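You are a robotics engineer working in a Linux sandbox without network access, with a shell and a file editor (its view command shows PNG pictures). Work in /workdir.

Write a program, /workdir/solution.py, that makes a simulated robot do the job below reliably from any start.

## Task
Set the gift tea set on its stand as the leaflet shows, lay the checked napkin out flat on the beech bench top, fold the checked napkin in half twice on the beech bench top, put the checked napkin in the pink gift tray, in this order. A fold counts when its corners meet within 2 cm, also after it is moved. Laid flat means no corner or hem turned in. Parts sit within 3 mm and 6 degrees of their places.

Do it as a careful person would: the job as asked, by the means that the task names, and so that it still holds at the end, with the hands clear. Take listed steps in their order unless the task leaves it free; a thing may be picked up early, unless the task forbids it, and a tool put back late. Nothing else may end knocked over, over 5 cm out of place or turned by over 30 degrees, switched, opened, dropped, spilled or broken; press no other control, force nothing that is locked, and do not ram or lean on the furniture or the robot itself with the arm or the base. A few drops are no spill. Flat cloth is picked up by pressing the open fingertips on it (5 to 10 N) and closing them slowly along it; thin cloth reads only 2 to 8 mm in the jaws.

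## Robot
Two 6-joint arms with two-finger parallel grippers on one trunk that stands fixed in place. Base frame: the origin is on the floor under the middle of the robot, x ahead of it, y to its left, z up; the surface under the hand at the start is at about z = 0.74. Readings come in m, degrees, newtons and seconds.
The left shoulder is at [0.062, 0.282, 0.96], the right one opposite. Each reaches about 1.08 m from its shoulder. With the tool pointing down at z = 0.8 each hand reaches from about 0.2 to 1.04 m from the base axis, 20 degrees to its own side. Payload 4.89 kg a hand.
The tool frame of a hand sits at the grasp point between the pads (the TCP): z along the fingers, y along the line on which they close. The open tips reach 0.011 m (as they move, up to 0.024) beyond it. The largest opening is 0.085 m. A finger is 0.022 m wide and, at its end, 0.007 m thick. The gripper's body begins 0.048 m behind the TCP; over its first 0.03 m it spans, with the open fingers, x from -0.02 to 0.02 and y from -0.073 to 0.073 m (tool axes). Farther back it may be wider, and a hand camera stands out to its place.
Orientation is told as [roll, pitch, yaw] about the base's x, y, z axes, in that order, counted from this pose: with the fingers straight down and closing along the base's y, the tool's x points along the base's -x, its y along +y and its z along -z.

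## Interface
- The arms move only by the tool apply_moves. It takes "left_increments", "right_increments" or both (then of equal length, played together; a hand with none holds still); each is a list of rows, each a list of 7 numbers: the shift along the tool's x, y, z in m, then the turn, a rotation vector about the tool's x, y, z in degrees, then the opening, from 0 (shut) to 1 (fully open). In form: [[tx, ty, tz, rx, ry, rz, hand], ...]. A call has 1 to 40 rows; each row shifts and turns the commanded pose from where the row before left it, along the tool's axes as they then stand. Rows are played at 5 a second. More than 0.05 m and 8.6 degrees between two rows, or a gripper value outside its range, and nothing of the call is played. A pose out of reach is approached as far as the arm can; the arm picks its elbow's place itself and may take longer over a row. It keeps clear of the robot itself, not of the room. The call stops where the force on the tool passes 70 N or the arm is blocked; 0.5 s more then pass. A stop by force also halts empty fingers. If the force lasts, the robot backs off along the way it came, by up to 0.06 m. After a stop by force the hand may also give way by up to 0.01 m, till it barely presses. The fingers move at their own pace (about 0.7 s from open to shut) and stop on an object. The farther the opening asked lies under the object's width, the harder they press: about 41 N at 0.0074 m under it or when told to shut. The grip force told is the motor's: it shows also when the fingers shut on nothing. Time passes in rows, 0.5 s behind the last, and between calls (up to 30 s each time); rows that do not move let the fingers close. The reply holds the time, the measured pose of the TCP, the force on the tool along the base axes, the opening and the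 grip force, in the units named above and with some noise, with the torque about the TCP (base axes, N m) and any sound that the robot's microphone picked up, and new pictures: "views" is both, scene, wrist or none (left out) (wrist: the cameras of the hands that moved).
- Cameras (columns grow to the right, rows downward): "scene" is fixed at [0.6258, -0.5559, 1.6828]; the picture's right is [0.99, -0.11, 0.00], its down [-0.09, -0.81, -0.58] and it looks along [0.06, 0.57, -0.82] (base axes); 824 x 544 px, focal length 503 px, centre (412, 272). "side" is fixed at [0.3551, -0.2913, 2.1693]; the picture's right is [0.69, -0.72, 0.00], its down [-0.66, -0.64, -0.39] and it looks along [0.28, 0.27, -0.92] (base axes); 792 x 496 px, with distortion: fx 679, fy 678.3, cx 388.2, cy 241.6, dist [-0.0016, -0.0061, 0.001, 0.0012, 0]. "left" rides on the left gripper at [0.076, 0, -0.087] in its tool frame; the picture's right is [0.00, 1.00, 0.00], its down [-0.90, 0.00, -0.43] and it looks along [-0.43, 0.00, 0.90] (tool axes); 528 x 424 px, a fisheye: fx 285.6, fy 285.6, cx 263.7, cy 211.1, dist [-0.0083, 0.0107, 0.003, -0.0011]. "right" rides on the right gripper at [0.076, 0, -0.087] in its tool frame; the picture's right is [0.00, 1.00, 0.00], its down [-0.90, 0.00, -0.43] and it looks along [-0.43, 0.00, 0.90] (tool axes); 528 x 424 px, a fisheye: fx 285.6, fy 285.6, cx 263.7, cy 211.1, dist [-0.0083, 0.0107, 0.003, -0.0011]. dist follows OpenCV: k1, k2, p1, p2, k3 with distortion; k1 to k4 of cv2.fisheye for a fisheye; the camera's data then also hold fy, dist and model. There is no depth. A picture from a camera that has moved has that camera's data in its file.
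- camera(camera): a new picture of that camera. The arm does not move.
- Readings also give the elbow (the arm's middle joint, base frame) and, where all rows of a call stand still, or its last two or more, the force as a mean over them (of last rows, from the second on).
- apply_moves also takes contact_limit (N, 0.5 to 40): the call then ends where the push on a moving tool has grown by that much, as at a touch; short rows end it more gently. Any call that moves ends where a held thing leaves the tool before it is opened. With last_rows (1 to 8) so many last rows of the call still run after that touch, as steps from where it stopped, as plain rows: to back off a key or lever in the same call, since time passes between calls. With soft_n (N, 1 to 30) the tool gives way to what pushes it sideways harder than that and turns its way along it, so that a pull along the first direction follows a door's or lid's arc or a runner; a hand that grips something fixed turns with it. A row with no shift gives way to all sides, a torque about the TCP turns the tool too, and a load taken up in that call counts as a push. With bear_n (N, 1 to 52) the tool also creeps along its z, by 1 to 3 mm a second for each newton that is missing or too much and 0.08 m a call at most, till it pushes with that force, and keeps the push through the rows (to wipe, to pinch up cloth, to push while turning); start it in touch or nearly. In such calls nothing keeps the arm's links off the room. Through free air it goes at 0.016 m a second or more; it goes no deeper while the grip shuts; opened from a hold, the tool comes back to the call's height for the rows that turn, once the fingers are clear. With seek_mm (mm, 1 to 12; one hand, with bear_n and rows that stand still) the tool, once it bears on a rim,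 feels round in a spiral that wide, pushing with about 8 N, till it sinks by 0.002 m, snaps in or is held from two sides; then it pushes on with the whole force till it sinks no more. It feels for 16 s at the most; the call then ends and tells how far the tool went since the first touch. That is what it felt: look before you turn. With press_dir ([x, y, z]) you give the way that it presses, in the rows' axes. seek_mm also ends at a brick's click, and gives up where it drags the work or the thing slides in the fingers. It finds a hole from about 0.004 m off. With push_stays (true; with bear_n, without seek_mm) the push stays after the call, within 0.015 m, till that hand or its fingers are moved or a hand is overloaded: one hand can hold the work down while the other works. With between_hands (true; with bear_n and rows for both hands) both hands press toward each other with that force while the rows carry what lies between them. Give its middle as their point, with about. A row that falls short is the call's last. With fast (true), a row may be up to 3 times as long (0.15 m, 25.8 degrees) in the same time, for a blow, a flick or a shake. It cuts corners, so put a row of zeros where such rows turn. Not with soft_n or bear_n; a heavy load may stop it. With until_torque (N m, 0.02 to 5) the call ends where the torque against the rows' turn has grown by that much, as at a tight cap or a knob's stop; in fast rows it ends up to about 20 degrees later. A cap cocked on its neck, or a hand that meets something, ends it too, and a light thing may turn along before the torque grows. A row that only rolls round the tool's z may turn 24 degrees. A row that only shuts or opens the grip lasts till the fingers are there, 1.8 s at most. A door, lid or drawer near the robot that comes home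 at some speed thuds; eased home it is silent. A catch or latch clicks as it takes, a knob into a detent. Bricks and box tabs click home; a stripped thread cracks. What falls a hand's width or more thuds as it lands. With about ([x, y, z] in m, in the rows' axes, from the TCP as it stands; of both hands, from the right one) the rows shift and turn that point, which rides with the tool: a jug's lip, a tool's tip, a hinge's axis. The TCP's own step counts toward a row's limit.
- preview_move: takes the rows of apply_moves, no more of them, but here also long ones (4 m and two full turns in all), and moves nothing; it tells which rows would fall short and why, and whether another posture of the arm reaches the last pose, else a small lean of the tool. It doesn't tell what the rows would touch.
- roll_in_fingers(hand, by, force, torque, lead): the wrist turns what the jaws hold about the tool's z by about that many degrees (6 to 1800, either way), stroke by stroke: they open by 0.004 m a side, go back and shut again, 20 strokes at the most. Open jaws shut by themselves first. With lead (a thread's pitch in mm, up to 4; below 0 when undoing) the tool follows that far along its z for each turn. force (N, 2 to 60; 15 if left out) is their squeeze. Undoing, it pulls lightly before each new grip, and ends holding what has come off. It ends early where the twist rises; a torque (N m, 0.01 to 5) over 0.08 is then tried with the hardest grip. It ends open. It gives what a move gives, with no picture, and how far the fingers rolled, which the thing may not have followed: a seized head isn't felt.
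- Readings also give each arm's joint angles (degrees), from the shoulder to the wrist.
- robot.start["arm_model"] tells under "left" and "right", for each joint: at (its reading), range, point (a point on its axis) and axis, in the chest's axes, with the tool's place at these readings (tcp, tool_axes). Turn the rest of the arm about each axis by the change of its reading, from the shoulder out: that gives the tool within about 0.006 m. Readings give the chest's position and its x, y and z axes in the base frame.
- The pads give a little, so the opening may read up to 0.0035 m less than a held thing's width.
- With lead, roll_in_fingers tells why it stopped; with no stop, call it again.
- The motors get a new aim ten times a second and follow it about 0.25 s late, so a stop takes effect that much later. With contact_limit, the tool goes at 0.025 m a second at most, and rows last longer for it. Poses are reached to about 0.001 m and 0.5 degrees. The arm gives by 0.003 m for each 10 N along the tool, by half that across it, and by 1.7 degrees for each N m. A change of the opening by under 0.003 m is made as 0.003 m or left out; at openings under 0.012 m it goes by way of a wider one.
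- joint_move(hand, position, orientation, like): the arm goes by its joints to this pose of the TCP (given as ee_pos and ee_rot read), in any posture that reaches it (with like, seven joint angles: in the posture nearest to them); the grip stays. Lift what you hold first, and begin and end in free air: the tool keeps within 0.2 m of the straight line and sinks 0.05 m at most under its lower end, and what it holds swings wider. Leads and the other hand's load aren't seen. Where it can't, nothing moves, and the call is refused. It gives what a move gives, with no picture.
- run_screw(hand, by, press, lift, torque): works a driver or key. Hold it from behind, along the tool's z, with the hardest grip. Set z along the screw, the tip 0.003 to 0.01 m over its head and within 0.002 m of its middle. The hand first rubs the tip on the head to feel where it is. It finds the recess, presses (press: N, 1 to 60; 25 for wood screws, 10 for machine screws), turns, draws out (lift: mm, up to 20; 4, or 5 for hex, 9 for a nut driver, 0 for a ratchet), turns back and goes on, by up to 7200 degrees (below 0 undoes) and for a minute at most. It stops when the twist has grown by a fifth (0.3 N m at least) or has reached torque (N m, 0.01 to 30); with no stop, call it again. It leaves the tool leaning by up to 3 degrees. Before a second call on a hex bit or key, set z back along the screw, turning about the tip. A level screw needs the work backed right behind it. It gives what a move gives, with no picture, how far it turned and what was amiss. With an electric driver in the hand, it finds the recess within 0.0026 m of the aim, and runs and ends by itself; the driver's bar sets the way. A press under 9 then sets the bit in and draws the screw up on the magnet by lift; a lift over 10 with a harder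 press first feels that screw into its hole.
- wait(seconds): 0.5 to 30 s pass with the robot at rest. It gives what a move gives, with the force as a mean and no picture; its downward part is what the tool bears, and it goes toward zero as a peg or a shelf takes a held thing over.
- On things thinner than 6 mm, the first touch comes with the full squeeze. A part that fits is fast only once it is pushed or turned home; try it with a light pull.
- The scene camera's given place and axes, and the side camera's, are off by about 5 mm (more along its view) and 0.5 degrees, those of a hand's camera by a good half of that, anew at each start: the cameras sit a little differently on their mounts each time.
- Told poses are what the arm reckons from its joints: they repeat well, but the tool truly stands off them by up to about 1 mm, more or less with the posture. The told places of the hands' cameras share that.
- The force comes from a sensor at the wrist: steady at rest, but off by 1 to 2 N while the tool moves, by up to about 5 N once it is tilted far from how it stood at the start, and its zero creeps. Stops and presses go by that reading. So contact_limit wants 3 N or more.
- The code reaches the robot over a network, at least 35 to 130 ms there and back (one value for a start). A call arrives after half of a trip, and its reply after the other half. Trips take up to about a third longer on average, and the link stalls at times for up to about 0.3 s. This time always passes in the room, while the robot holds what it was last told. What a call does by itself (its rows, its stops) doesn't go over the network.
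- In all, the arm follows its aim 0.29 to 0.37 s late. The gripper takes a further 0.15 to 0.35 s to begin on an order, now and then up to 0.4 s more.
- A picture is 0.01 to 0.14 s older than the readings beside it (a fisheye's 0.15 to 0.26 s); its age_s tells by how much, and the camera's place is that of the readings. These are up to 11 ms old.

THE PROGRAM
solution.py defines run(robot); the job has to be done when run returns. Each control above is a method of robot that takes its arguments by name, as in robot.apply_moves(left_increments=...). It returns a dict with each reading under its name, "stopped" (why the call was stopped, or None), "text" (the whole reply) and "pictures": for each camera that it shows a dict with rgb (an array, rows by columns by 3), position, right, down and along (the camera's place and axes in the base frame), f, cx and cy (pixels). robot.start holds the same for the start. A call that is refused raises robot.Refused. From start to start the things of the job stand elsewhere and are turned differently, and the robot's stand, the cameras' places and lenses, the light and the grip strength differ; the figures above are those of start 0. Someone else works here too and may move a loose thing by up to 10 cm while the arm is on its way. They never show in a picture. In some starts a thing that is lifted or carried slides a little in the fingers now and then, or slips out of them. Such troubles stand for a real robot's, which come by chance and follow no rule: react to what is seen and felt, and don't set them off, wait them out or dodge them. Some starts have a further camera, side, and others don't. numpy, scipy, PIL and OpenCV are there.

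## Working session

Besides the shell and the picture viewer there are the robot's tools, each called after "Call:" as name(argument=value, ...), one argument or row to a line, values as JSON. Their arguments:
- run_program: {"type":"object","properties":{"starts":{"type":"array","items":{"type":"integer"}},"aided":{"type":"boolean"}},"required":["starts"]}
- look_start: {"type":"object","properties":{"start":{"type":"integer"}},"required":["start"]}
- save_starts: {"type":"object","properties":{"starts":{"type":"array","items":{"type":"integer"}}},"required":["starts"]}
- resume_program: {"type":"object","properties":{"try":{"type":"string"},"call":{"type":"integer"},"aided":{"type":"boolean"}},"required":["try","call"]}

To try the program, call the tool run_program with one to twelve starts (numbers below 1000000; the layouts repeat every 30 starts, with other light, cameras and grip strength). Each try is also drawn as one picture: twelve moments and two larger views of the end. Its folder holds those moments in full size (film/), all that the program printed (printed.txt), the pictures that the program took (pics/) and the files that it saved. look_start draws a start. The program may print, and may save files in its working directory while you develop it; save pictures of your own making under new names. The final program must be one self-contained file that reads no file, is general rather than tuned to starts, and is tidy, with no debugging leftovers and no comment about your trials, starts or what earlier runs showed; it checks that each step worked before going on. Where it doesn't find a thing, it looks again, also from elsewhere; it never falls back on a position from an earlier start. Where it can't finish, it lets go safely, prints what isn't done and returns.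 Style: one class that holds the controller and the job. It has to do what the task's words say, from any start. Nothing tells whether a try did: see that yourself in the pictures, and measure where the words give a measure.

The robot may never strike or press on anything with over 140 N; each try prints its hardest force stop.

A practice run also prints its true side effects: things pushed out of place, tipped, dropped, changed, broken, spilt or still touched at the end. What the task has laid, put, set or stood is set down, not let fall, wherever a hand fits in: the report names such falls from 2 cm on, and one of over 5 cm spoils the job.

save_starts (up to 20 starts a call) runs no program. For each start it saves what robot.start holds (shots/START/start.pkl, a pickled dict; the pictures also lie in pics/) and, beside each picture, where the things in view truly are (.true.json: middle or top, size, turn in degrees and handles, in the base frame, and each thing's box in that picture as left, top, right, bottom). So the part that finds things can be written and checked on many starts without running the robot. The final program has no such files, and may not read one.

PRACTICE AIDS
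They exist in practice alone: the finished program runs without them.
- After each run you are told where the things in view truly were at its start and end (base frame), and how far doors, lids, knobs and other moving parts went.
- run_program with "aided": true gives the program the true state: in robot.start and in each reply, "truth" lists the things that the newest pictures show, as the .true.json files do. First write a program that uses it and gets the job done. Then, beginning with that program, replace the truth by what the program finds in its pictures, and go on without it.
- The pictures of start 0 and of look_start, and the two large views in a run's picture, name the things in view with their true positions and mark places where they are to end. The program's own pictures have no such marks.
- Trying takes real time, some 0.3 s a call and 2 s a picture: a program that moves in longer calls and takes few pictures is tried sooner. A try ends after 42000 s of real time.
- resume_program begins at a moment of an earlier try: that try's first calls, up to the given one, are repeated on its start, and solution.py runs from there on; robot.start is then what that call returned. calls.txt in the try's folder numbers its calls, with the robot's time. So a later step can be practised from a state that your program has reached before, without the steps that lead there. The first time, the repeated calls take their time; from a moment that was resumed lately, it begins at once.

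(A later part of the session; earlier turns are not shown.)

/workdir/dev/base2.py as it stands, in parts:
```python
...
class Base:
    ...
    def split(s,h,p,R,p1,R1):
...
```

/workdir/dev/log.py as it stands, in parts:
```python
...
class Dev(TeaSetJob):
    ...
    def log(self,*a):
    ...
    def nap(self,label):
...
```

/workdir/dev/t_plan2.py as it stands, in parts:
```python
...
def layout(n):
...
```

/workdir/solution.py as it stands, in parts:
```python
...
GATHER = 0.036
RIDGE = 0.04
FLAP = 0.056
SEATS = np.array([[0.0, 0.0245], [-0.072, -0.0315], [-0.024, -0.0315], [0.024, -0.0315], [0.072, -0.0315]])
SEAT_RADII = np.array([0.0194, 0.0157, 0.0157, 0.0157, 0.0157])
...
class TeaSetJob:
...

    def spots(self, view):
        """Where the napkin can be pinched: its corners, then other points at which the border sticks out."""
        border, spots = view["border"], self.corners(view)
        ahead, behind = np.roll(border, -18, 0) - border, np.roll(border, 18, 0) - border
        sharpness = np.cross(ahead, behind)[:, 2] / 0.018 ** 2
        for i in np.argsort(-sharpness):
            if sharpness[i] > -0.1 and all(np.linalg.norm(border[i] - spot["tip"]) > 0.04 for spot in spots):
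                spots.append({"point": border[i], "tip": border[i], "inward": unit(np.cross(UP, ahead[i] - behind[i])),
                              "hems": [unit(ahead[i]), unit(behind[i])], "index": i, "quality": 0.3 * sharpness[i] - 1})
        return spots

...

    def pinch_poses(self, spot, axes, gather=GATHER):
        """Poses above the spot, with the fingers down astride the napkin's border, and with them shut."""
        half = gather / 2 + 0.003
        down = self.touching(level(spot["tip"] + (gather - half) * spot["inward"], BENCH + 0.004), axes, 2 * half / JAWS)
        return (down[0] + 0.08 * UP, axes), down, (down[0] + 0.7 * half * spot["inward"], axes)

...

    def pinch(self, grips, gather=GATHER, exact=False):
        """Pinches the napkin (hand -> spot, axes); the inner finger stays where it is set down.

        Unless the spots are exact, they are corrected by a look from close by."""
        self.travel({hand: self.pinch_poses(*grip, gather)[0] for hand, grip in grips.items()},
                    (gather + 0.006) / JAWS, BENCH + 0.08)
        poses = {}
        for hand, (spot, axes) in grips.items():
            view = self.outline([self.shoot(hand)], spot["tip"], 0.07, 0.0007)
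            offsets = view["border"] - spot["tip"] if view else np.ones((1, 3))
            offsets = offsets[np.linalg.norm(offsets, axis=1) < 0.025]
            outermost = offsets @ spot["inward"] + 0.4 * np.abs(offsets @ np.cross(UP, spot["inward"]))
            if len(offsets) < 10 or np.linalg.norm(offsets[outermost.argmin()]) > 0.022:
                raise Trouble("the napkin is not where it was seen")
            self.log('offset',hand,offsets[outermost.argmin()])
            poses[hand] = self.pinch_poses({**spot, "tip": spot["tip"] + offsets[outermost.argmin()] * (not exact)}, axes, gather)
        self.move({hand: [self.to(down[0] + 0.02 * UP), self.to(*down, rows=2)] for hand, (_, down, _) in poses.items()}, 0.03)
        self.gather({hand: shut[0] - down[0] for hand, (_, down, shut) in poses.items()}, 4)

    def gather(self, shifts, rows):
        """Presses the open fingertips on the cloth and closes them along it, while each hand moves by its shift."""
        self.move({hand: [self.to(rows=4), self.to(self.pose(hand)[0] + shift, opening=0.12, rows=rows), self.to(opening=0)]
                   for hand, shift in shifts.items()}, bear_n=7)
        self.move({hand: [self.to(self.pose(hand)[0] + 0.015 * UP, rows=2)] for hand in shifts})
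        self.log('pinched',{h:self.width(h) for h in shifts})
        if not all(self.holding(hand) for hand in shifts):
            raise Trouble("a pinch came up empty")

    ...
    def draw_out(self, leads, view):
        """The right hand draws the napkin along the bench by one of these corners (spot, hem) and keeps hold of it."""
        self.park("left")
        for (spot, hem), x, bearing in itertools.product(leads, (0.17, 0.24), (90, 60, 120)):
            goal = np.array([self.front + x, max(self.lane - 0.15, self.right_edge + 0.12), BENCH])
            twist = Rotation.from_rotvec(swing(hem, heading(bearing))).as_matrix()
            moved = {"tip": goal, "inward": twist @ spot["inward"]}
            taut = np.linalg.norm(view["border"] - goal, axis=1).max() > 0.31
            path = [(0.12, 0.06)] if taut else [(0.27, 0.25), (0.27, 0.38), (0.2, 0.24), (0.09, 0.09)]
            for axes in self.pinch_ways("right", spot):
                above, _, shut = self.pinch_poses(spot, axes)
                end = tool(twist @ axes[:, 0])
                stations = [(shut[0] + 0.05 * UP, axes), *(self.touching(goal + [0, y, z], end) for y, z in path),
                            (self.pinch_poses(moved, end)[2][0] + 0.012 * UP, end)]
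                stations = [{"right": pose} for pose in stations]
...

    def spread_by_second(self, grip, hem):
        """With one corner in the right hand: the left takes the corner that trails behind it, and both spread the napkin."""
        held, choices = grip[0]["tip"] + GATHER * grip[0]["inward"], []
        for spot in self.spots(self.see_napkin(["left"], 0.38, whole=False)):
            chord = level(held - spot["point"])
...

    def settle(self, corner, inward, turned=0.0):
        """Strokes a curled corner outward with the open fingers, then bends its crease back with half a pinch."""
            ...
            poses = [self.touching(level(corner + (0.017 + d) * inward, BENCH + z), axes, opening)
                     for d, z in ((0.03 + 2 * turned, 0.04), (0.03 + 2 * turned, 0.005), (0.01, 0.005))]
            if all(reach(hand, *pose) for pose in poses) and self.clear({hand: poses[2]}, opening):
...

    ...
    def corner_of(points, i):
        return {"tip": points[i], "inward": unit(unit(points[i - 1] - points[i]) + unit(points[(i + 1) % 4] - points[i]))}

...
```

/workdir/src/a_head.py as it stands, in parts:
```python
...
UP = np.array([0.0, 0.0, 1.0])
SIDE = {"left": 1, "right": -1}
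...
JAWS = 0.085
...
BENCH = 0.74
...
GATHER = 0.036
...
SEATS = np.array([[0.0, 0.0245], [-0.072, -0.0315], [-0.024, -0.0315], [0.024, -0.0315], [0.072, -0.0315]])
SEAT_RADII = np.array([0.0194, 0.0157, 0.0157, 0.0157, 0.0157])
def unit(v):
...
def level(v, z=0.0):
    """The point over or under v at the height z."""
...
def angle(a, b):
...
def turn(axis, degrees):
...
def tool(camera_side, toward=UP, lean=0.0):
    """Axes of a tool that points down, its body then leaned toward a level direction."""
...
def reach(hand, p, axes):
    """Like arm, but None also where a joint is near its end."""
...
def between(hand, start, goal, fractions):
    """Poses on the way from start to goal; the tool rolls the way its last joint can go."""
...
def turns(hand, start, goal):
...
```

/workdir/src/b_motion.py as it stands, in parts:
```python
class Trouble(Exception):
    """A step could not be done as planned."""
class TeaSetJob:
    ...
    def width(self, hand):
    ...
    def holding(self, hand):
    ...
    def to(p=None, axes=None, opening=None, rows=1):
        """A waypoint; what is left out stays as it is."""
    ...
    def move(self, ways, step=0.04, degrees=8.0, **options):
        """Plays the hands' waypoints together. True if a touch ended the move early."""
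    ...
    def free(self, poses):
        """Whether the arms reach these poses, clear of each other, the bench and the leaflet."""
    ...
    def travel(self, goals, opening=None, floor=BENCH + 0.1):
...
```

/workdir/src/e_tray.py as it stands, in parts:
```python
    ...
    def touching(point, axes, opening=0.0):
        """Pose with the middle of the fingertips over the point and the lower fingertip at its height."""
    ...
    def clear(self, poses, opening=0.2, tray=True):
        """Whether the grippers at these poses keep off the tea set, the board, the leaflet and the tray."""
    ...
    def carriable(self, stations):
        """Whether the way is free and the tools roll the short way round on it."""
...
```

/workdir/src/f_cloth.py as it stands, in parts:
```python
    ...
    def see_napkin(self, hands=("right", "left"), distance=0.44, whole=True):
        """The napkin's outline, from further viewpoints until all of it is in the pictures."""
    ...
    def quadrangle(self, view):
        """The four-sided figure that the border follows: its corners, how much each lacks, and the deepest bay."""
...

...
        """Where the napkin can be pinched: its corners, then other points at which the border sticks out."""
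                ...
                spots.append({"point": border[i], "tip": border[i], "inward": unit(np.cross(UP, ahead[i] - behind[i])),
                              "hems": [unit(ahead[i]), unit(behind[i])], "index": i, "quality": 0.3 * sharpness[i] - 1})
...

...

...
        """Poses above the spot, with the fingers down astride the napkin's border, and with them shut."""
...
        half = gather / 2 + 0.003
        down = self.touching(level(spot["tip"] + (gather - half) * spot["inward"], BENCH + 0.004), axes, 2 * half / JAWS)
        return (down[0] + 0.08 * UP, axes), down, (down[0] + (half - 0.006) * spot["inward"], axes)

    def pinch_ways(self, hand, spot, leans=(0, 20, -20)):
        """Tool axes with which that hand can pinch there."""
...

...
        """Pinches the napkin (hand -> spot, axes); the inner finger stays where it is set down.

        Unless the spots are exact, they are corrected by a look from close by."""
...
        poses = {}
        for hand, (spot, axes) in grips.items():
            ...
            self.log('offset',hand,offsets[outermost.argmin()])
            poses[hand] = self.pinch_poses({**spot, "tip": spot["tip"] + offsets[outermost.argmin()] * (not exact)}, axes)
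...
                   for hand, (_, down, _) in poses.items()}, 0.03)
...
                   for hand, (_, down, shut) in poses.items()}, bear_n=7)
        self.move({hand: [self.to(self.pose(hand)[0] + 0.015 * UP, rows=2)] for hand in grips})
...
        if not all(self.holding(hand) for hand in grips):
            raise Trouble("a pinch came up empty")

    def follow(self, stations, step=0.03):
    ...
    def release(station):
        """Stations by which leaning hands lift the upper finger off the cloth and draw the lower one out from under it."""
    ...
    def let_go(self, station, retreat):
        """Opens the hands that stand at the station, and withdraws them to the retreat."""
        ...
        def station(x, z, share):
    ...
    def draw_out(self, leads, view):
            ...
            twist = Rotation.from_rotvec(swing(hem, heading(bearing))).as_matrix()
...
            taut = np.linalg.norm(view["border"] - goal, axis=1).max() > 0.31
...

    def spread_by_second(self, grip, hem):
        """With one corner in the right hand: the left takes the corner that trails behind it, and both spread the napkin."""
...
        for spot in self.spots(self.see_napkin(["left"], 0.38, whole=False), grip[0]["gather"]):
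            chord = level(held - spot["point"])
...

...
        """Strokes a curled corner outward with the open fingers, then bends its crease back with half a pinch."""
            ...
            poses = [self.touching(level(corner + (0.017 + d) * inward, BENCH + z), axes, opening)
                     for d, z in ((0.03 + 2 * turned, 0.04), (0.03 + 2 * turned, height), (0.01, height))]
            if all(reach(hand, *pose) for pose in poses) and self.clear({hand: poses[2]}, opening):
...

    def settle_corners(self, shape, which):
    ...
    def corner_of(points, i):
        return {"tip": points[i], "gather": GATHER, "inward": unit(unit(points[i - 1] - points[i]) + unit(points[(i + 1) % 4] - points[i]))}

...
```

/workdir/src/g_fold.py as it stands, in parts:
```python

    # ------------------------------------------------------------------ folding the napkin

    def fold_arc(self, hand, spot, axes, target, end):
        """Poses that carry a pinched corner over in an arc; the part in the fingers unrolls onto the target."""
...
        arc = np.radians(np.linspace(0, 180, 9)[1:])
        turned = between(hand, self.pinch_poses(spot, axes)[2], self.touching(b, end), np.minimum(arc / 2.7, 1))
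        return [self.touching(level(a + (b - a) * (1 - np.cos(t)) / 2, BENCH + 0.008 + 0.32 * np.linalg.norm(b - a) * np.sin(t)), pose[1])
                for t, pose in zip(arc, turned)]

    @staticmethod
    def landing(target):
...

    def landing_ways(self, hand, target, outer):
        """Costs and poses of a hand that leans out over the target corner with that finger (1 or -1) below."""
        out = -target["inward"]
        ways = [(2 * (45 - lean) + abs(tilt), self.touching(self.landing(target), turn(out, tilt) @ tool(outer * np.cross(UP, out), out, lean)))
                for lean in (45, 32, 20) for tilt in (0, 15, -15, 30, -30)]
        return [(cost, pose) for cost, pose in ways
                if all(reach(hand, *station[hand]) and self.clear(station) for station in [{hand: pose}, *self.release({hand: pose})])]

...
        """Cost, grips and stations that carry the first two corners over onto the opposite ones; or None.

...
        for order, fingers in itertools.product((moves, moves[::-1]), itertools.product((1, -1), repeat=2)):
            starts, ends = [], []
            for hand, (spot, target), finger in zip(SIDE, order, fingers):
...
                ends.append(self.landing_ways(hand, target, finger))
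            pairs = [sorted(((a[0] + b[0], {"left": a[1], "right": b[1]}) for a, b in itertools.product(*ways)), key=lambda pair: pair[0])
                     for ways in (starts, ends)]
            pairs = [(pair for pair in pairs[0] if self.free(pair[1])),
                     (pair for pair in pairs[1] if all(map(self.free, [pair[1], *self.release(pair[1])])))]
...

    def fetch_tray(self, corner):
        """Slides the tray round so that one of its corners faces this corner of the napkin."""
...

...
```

```bash
cd /workdir && cp src/g_fold.py dev/g_fold_strip.txt && python3 - <<'E'
s=open('src/g_fold.py').read()
tail=s[s.index('    def fetch_tray(self, corner):'):]
new='''
    # ------------------------------------------------------------------ folding the napkin

    def fold_arc(self, hand, spot, axes, target, end):
        """Poses that carry a pinched corner over in an arc; the part in the fingers unrolls onto the target."""
        a, b = spot["tip"] + spot["gather"] * spot["inward"], self.landing(target)
        arc = np.radians(np.linspace(0, 180, 9)[1:])
        turned = between(hand, self.pinch_poses(spot, axes)[2], self.touching(b, end), np.minimum(arc / 2.7, 1))
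        return [self.touching(level(a + (b - a) * (1 - np.cos(t)) / 2, BENCH + 0.008 + 0.32 * np.linalg.norm(b - a) * np.sin(t)), pose[1])
                for t, pose in zip(arc, turned)]

    @staticmethod
    def landing(target):
        return level(target["tip"] + (target["gather"] - 0.004) * target["inward"] + 0.005 * target["back"], BENCH + 0.008)

    def landing_ways(self, hand, target, outer):
        """Costs and poses of a hand that leans out over the target corner with that finger (1 or -1) below."""
        out = -target["inward"]
        ways = [(2 * (45 - lean) + abs(tilt), self.touching(self.landing(target), turn(out, tilt) @ tool(outer * np.cross(UP, out), out, lean)))
                for lean in (45, 32, 20) for tilt in (0, 15, -15, 30, -30)]
        return [(cost, pose) for cost, pose in ways
                if all(reach(hand, *station[hand]) and self.clear(station) for station in [{hand: pose}, *self.release({hand: pose})])]

    def plan_fold(self, points, layers=1):
        """Cost, grips and stations that carry the first two corners over onto the opposite ones; or None.

        Two loose layers at the first corner are both caught only by a wide pinch of an upright hand."""
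        moves, plans = [], []
        for a, b in ((0, 3), (1, 2)):
            loose = layers > 1 and a == 0
            extras = {"gather": WIDE_GATHER if loose else GATHER, "back": unit(points[a] - points[b]), "care": 4 if loose else 1}
            moves.append([{**self.corner_of(points, i), **extras} for i in (a, b)])
        for order, fingers in itertools.product((moves, moves[::-1]), itertools.product((1, -1), repeat=2)):
            starts, ends = [], []
            for hand, (spot, target), finger in zip(SIDE, order, fingers):
                starts.append([(spot["care"] * angle(axes[:, 2], -UP), self.pinch_poses(spot, axes)[1])
                               for axes in self.pinch_ways(hand, spot, (0, 15, -15, 30, -30, 42, -42)) if finger * axes[:, 1] @ spot["inward"] > 0])
                ends.append(self.landing_ways(hand, target, finger))
            pairs = [sorted(((a[0] + b[0], {"left": a[1], "right": b[1]}) for a, b in itertools.product(*ways)), key=lambda pair: pair[0])
                     for ways in (starts, ends)]
            pairs = [(pair for pair in pairs[0] if self.free(pair[1])),
                     (pair for pair in pairs[1] if all(map(self.free, [pair[1], *self.release(pair[1])])))]
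            pairs = [list(itertools.islice(ways, 5)) for ways in pairs]
            plans += [(a[0] + b[0], order, a[1], b[1]) for a, b in itertools.product(*pairs)]
        for cost, order, start, end in sorted(plans, key=lambda plan: plan[0]):
            grips = {hand: (spot, start[hand][1]) for hand, (spot, _) in zip(SIDE, order)}
            arcs = [self.fold_arc(hand, *grips[hand], target, end[hand][1]) for hand, (_, target) in zip(SIDE, order)]
            stations = [dict(zip(SIDE, pair)) for pair in zip(*arcs)]
            if (all(abs(turns(hand, start[hand], end[hand])[1]) < 150 for hand in SIDE)
                    and self.carriable([start, *stations, *self.release(stations[-1]), stations[3]])):
                self.log('plan',layers,round(cost),[(h,spot['care'],round(angle(A[:,2],-UP)),round(angle(end[h][1][:,2],-UP))) for h,(spot,A) in grips.items()])
                return cost, grips, stations
        return None

    def fold(self, grips, stations):
        self.pinch(grips, exact=True)
        self.follow(stations, 0.02)
        self.let_go(stations[-1], stations[3])

    def see_folded(self, spine, least, most):
        """The folded napkin's figure, the edge that faces spine first; its sides must lie between these lengths."""
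        shape = self.quadrangle(self.see_napkin())
        if shape:
            first = np.argmax((shape["points"] + np.roll(shape["points"], -1, 0)) @ spine)
            shape.update({key: np.roll(shape[key], -first, 0) for key in ("points", "lack", "sides")})
        self.log('folded',shape and (shape['sides'],shape['lack'],round(shape['bay'],4)))
        if not shape or (shape["sides"] < np.tile(least, 2)).any() or (shape["sides"] > np.tile(most, 2)).any():
            raise Trouble("the napkin's edges do not meet")
        return shape

    @staticmethod
    def right_first(points):
        """Corners of the once folded napkin (the fold's ends first) in the order for folding its right end to the left."""
        return points[[2, 1, 0, 3] if points[1, 1] < points[0, 1] else [3, 0, 1, 2]]

    def fold_first(self, points):
        """Folds the flat napkin in half toward the robot or away from it, and returns the way the fold faces."""
        options = []
        for corners in sorted((np.roll(points, -edge, 0) for edge in range(4)), key=lambda c: (c[0] - c[3])[0])[::3]:
            halved = np.vstack([(corners[:2] + corners[:1:-1]) / 2, corners[2:]])
            plan = self.plan_fold(corners)
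            after = plan and self.plan_fold(self.right_first(halved), 2)
            options += [(plan[0] + after[0], *plan[1:], halved)] if after else []
        if not options:
            raise Trouble("the arms do not reach for the folds")
        _, grips, stations, halved = min(options, key=lambda option: option[0])
        self.fold(grips, stations)
        self.nap('released')
        self.napkin, spine = halved.mean(0), unit(halved[0] - halved[3])
        self.settle_corners(self.see_folded(spine, (0.27, 0.125), (0.33, 0.17)), (2, 3))
        self.nap('settled')
        return spine

    def fold_second(self, points):
        """Folds the right end of the once folded napkin onto the left one."""
        points = self.right_first(points)
        plan = self.plan_fold(points, 2)
        if plan is None:
            raise Trouble("the arms do not reach for the second fold")
        self.frame=(points[3],unit(points[3]-points[0]),unit(points[2]-points[3])); self.nap('before')
        self.fold(*plan[1:])
        self.nap('released2')
        self.napkin = (points.mean(0) + points[2:].mean(0)) / 2
        for i in (3, 2, 3, 3):
            shape=self.quadrangle(self.see_napkin()); P=shape['points'] if shape else points; k=np.linalg.norm(P-points[i],axis=1).argmin()
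            self.settle(P[k], self.corner_of(P, k)["inward"], 0.016, 0.007)
            self.nap('smoothed')

'''
open('src/g_fold.py','w').write(new+tail)
s=open('src/a_head.py').read()
s=s.replace("RIDGE = 0.04\nFLAP = 0.056\n","WIDE_GATHER = 0.05\n")
open('src/a_head.py','w').write(s)
s=open('src/f_cloth.py').read()
s=s.replace('''    def pinch_poses(self, spot, axes, gather=GATHER):
        """Poses above the spot, with the fingers down astride the napkin's border, and with them shut."""
        half = gather / 2 + 0.003
''','''    def pinch_poses(self, spot, axes):
        """Poses above the spot, with the fingers down astride the napkin's border, and with them shut."""
        gather = spot["gather"]
        half = gather / 2 + 0.003
''')
s=s.replace("def pinch(self, grips, gather=GATHER, exact=False):","def pinch(self, grips, exact=False):")
s=s.replace('''        self.travel({hand: self.pinch_poses(*grip, gather)[0] for hand, grip in grips.items()},
                    (gather + 0.006) / JAWS, BENCH + 0.08)
        poses = {}''','''        self.travel({hand: self.pinch_poses(*grip)[0] for hand, grip in grips.items()}, 0.5, BENCH + 0.08)
        poses = {}''')
s=s.replace('''(not exact)}, axes, gather)
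        self.move({hand: [self.to(down[0] + 0.02 * UP), self.to(*down, rows=2)] for hand, (_, down, _) in poses.items()}, 0.03)
        self.gather({hand: shut[0] - down[0] for hand, (_, down, shut) in poses.items()}, 4)

    def gather(self, shifts, rows):
        """Presses the open fingertips on the cloth and closes them along it, while each hand moves by its shift."""
        self.move({hand: [self.to(rows=4), self.to(self.pose(hand)[0] + shift, opening=0.12, rows=rows), self.to(opening=0)]
                   for hand, shift in shifts.items()}, bear_n=7)
        self.move({hand: [self.to(self.pose(hand)[0] + 0.015 * UP, rows=2)] for hand in shifts})
        self.log('pinched',{h:self.width(h) for h in shifts})
        if not all(self.holding(hand) for hand in shifts):
''','''(not exact)}, axes)
        self.move({hand: [self.to(opening=(grips[hand][0]["gather"] + 0.006) / JAWS), self.to(down[0] + 0.02 * UP), self.to(*down, rows=2)]
                   for hand, (_, down, _) in poses.items()}, 0.03)
        rows = round(max(spot["gather"] for spot, _ in grips.values()) / 0.01)
        self.move({hand: [self.to(rows=4), self.to(self.pose(hand)[0] + shut[0] - down[0], opening=0.12, rows=rows), self.to(opening=0)]
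                   for hand, (_, down, shut) in poses.items()}, bear_n=7)
        self.move({hand: [self.to(self.pose(hand)[0] + 0.015 * UP, rows=2)] for hand in grips})
        self.log('pinched',{h:self.width(h) for h in grips})
        if not all(self.holding(hand) for hand in grips):
''')
s=s.replace("(down[0] + 0.7 * half * spot[\"inward\"], axes)","(down[0] + (half - 0.006) * spot[\"inward\"], axes)")
s=s.replace('''    def spots(self, view):''','''    def spots(self, view, gather=GATHER):''').replace('''"index": i, "quality": 0.3 * sharpness[i] - 1})
        return spots''','''"index": i, "quality": 0.3 * sharpness[i] - 1})
        return [{**spot, "gather": gather} for spot in spots]''')
s=s.replace('''moved = {"tip": goal, "inward": twist @ spot["inward"]}''','''moved = {**spot, "tip": goal, "inward": twist @ spot["inward"]}''')
s=s.replace('''held, choices = grip[0]["tip"] + GATHER * grip[0]["inward"], []''','''held, choices = grip[0]["tip"] + grip[0]["gather"] * grip[0]["inward"], []''')
s=s.replace('''self.see_napkin(["left"], 0.38, whole=False)):''','''self.see_napkin(["left"], 0.38, whole=False), grip[0]["gather"]):''')
s=s.replace('''return {"tip": points[i], "inward": unit(''','''return {"tip": points[i], "gather": GATHER, "inward": unit(''')
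s=s.replace("def settle(self, corner, inward, turned=0.0):","def settle(self, corner, inward, turned=0.0, height=0.005):").replace("(0.03 + 2 * turned, 0.005), (0.01, 0.005))","(0.03 + 2 * turned, height), (0.01, height))")
open('src/f_cloth.py','w').write(s)
E
cat > dev/t_plan6.py <<'E'
exec(open('dev/t_plan2.py').read().split('def f(n)')[0])
def f(n):
    j=layout(n); L=[]; j.log=lambda *a:L.append(a[3]) if a[0]=='plan' else None
    c=np.array([j.front+0.195,j.lane,BENCH]); t=time.time(); o=''
    P=np.array([c+0.148*np.array([u,v,0]) for u,v in ((-1,1),(-1,-1),(1,-1),(1,1))])
    for e in (0,2):
        C=np.roll(P,-e,0); H=np.vstack([(C[:2]+C[:1:-1])/2,C[2:]]); a=j.plan_fold(C); b=j.plan_fold(j.right_first(H),2)
        o+=' %s %s/%s %s'%('NRFL'[e],a and round(a[0]),b and round(b[0]),b and ''.join('%s%s%d>%d'%(h[0],'SK'[c>1],x,y) for h,c,x,y in L[-1]))
    return '%2d %.2f %s %.0fs'%(n,j.front,o,time.time()-t)
with Pool(2) as pool:
    print('\n'.join(pool.imap(f,range(30))))
E
OMP_NUM_THREADS=1 python3 dev/t_plan6.py
```

```text
 0 0.44  N 0/None None F 0/102 lS42>52rK0>52 3s
 1 0.44  N 0/None None F 15/117 lS42>45rK15>47 4s
 2 0.29  N 0/57 lK0>47rS42>45 F 95/117 lK15>47rS42>45 5s
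 3 0.34  N 0/72 lK0>45rS42>52 F 76/117 lS42>45rK15>47 4s
 4 0.39  N 0/None None F 30/117 lS42>47rK15>45 4s
 5 0.38  N 0/72 lK0>45rS42>52 F 45/117 lS42>47rK15>45 4s
 6 0.34  N 0/72 lK0>45rS42>52 F 56/132 lK15>45rS42>52 4s
 7 0.44  N 0/None None F 0/117 lS42>45rK15>47 4s
 8 0.39  N 0/72 lK0>45rS42>52 F 30/132 lS42>52rK15>45 4s
 9 0.34  N 0/None None F 30/117 lK15>45rS42>47 4s
10 0.34  N 0/72 lK0>45rS42>52 F 56/117 lK15>45rS42>47 4s
11 0.44  N 0/72 lK0>45rS42>52 F 0/117 lS42>47rK15>45 3s
12 0.44  N 15/None None F 15/117 lK15>45rS42>47 3s
13 0.44  N 0/None None F 0/117 lS42>47rK15>45 3s
14 0.34  N 0/72 lK0>45rS42>52 F 100/117 lS42>47rK15>45 4s
15 0.34  N 0/72 lK0>45rS42>52 F 56/132 lK15>45rS42>52 4s
16 0.29  N 0/72 lK0>45rS42>52 F 121/173 lS42>52rK15>35 4s
17 0.44  N 0/None None F 0/117 lS42>45rK15>47 4s
18 0.39  N 0/None None F 30/117 lS42>45rK15>47 4s
19 0.29  N 15/72 lS42>52rK0>45 F 95/132 lK15>47rS42>47 4s
20 0.34  N 0/57 lK0>47rS42>45 F 56/117 lK15>45rS42>47 4s
21 0.44  N 0/None None F 0/117 lS42>45rK15>47 3s
22 0.29  N 0/57 lK0>47rS42>45 F 80/117 lK15>45rS42>47 4s
23 0.39  N 0/107 lS42>45rK0>25 F 30/117 lK15>45rS42>47 4s
24 0.44  N 0/None None F 0/117 lS42>45rK15>47 3s
25 0.39  N 0/72 lK0>45rS42>52 F 41/117 lS42>47rK15>45 4s
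26 0.39  N 0/None None F 30/117 lS42>47rK15>45 4s
27 0.29  N 0/72 lK0>45rS42>52 F 80/132 lK15>45rS42>52 4s
28 0.34  N 0/98 lS42>47rK0>35 F 56/117 lK15>45rS42>47 4s
29 0.34  N 0/72 lK0>45rS42>52 F 71/117 lK15>45rS42>47 4s
```

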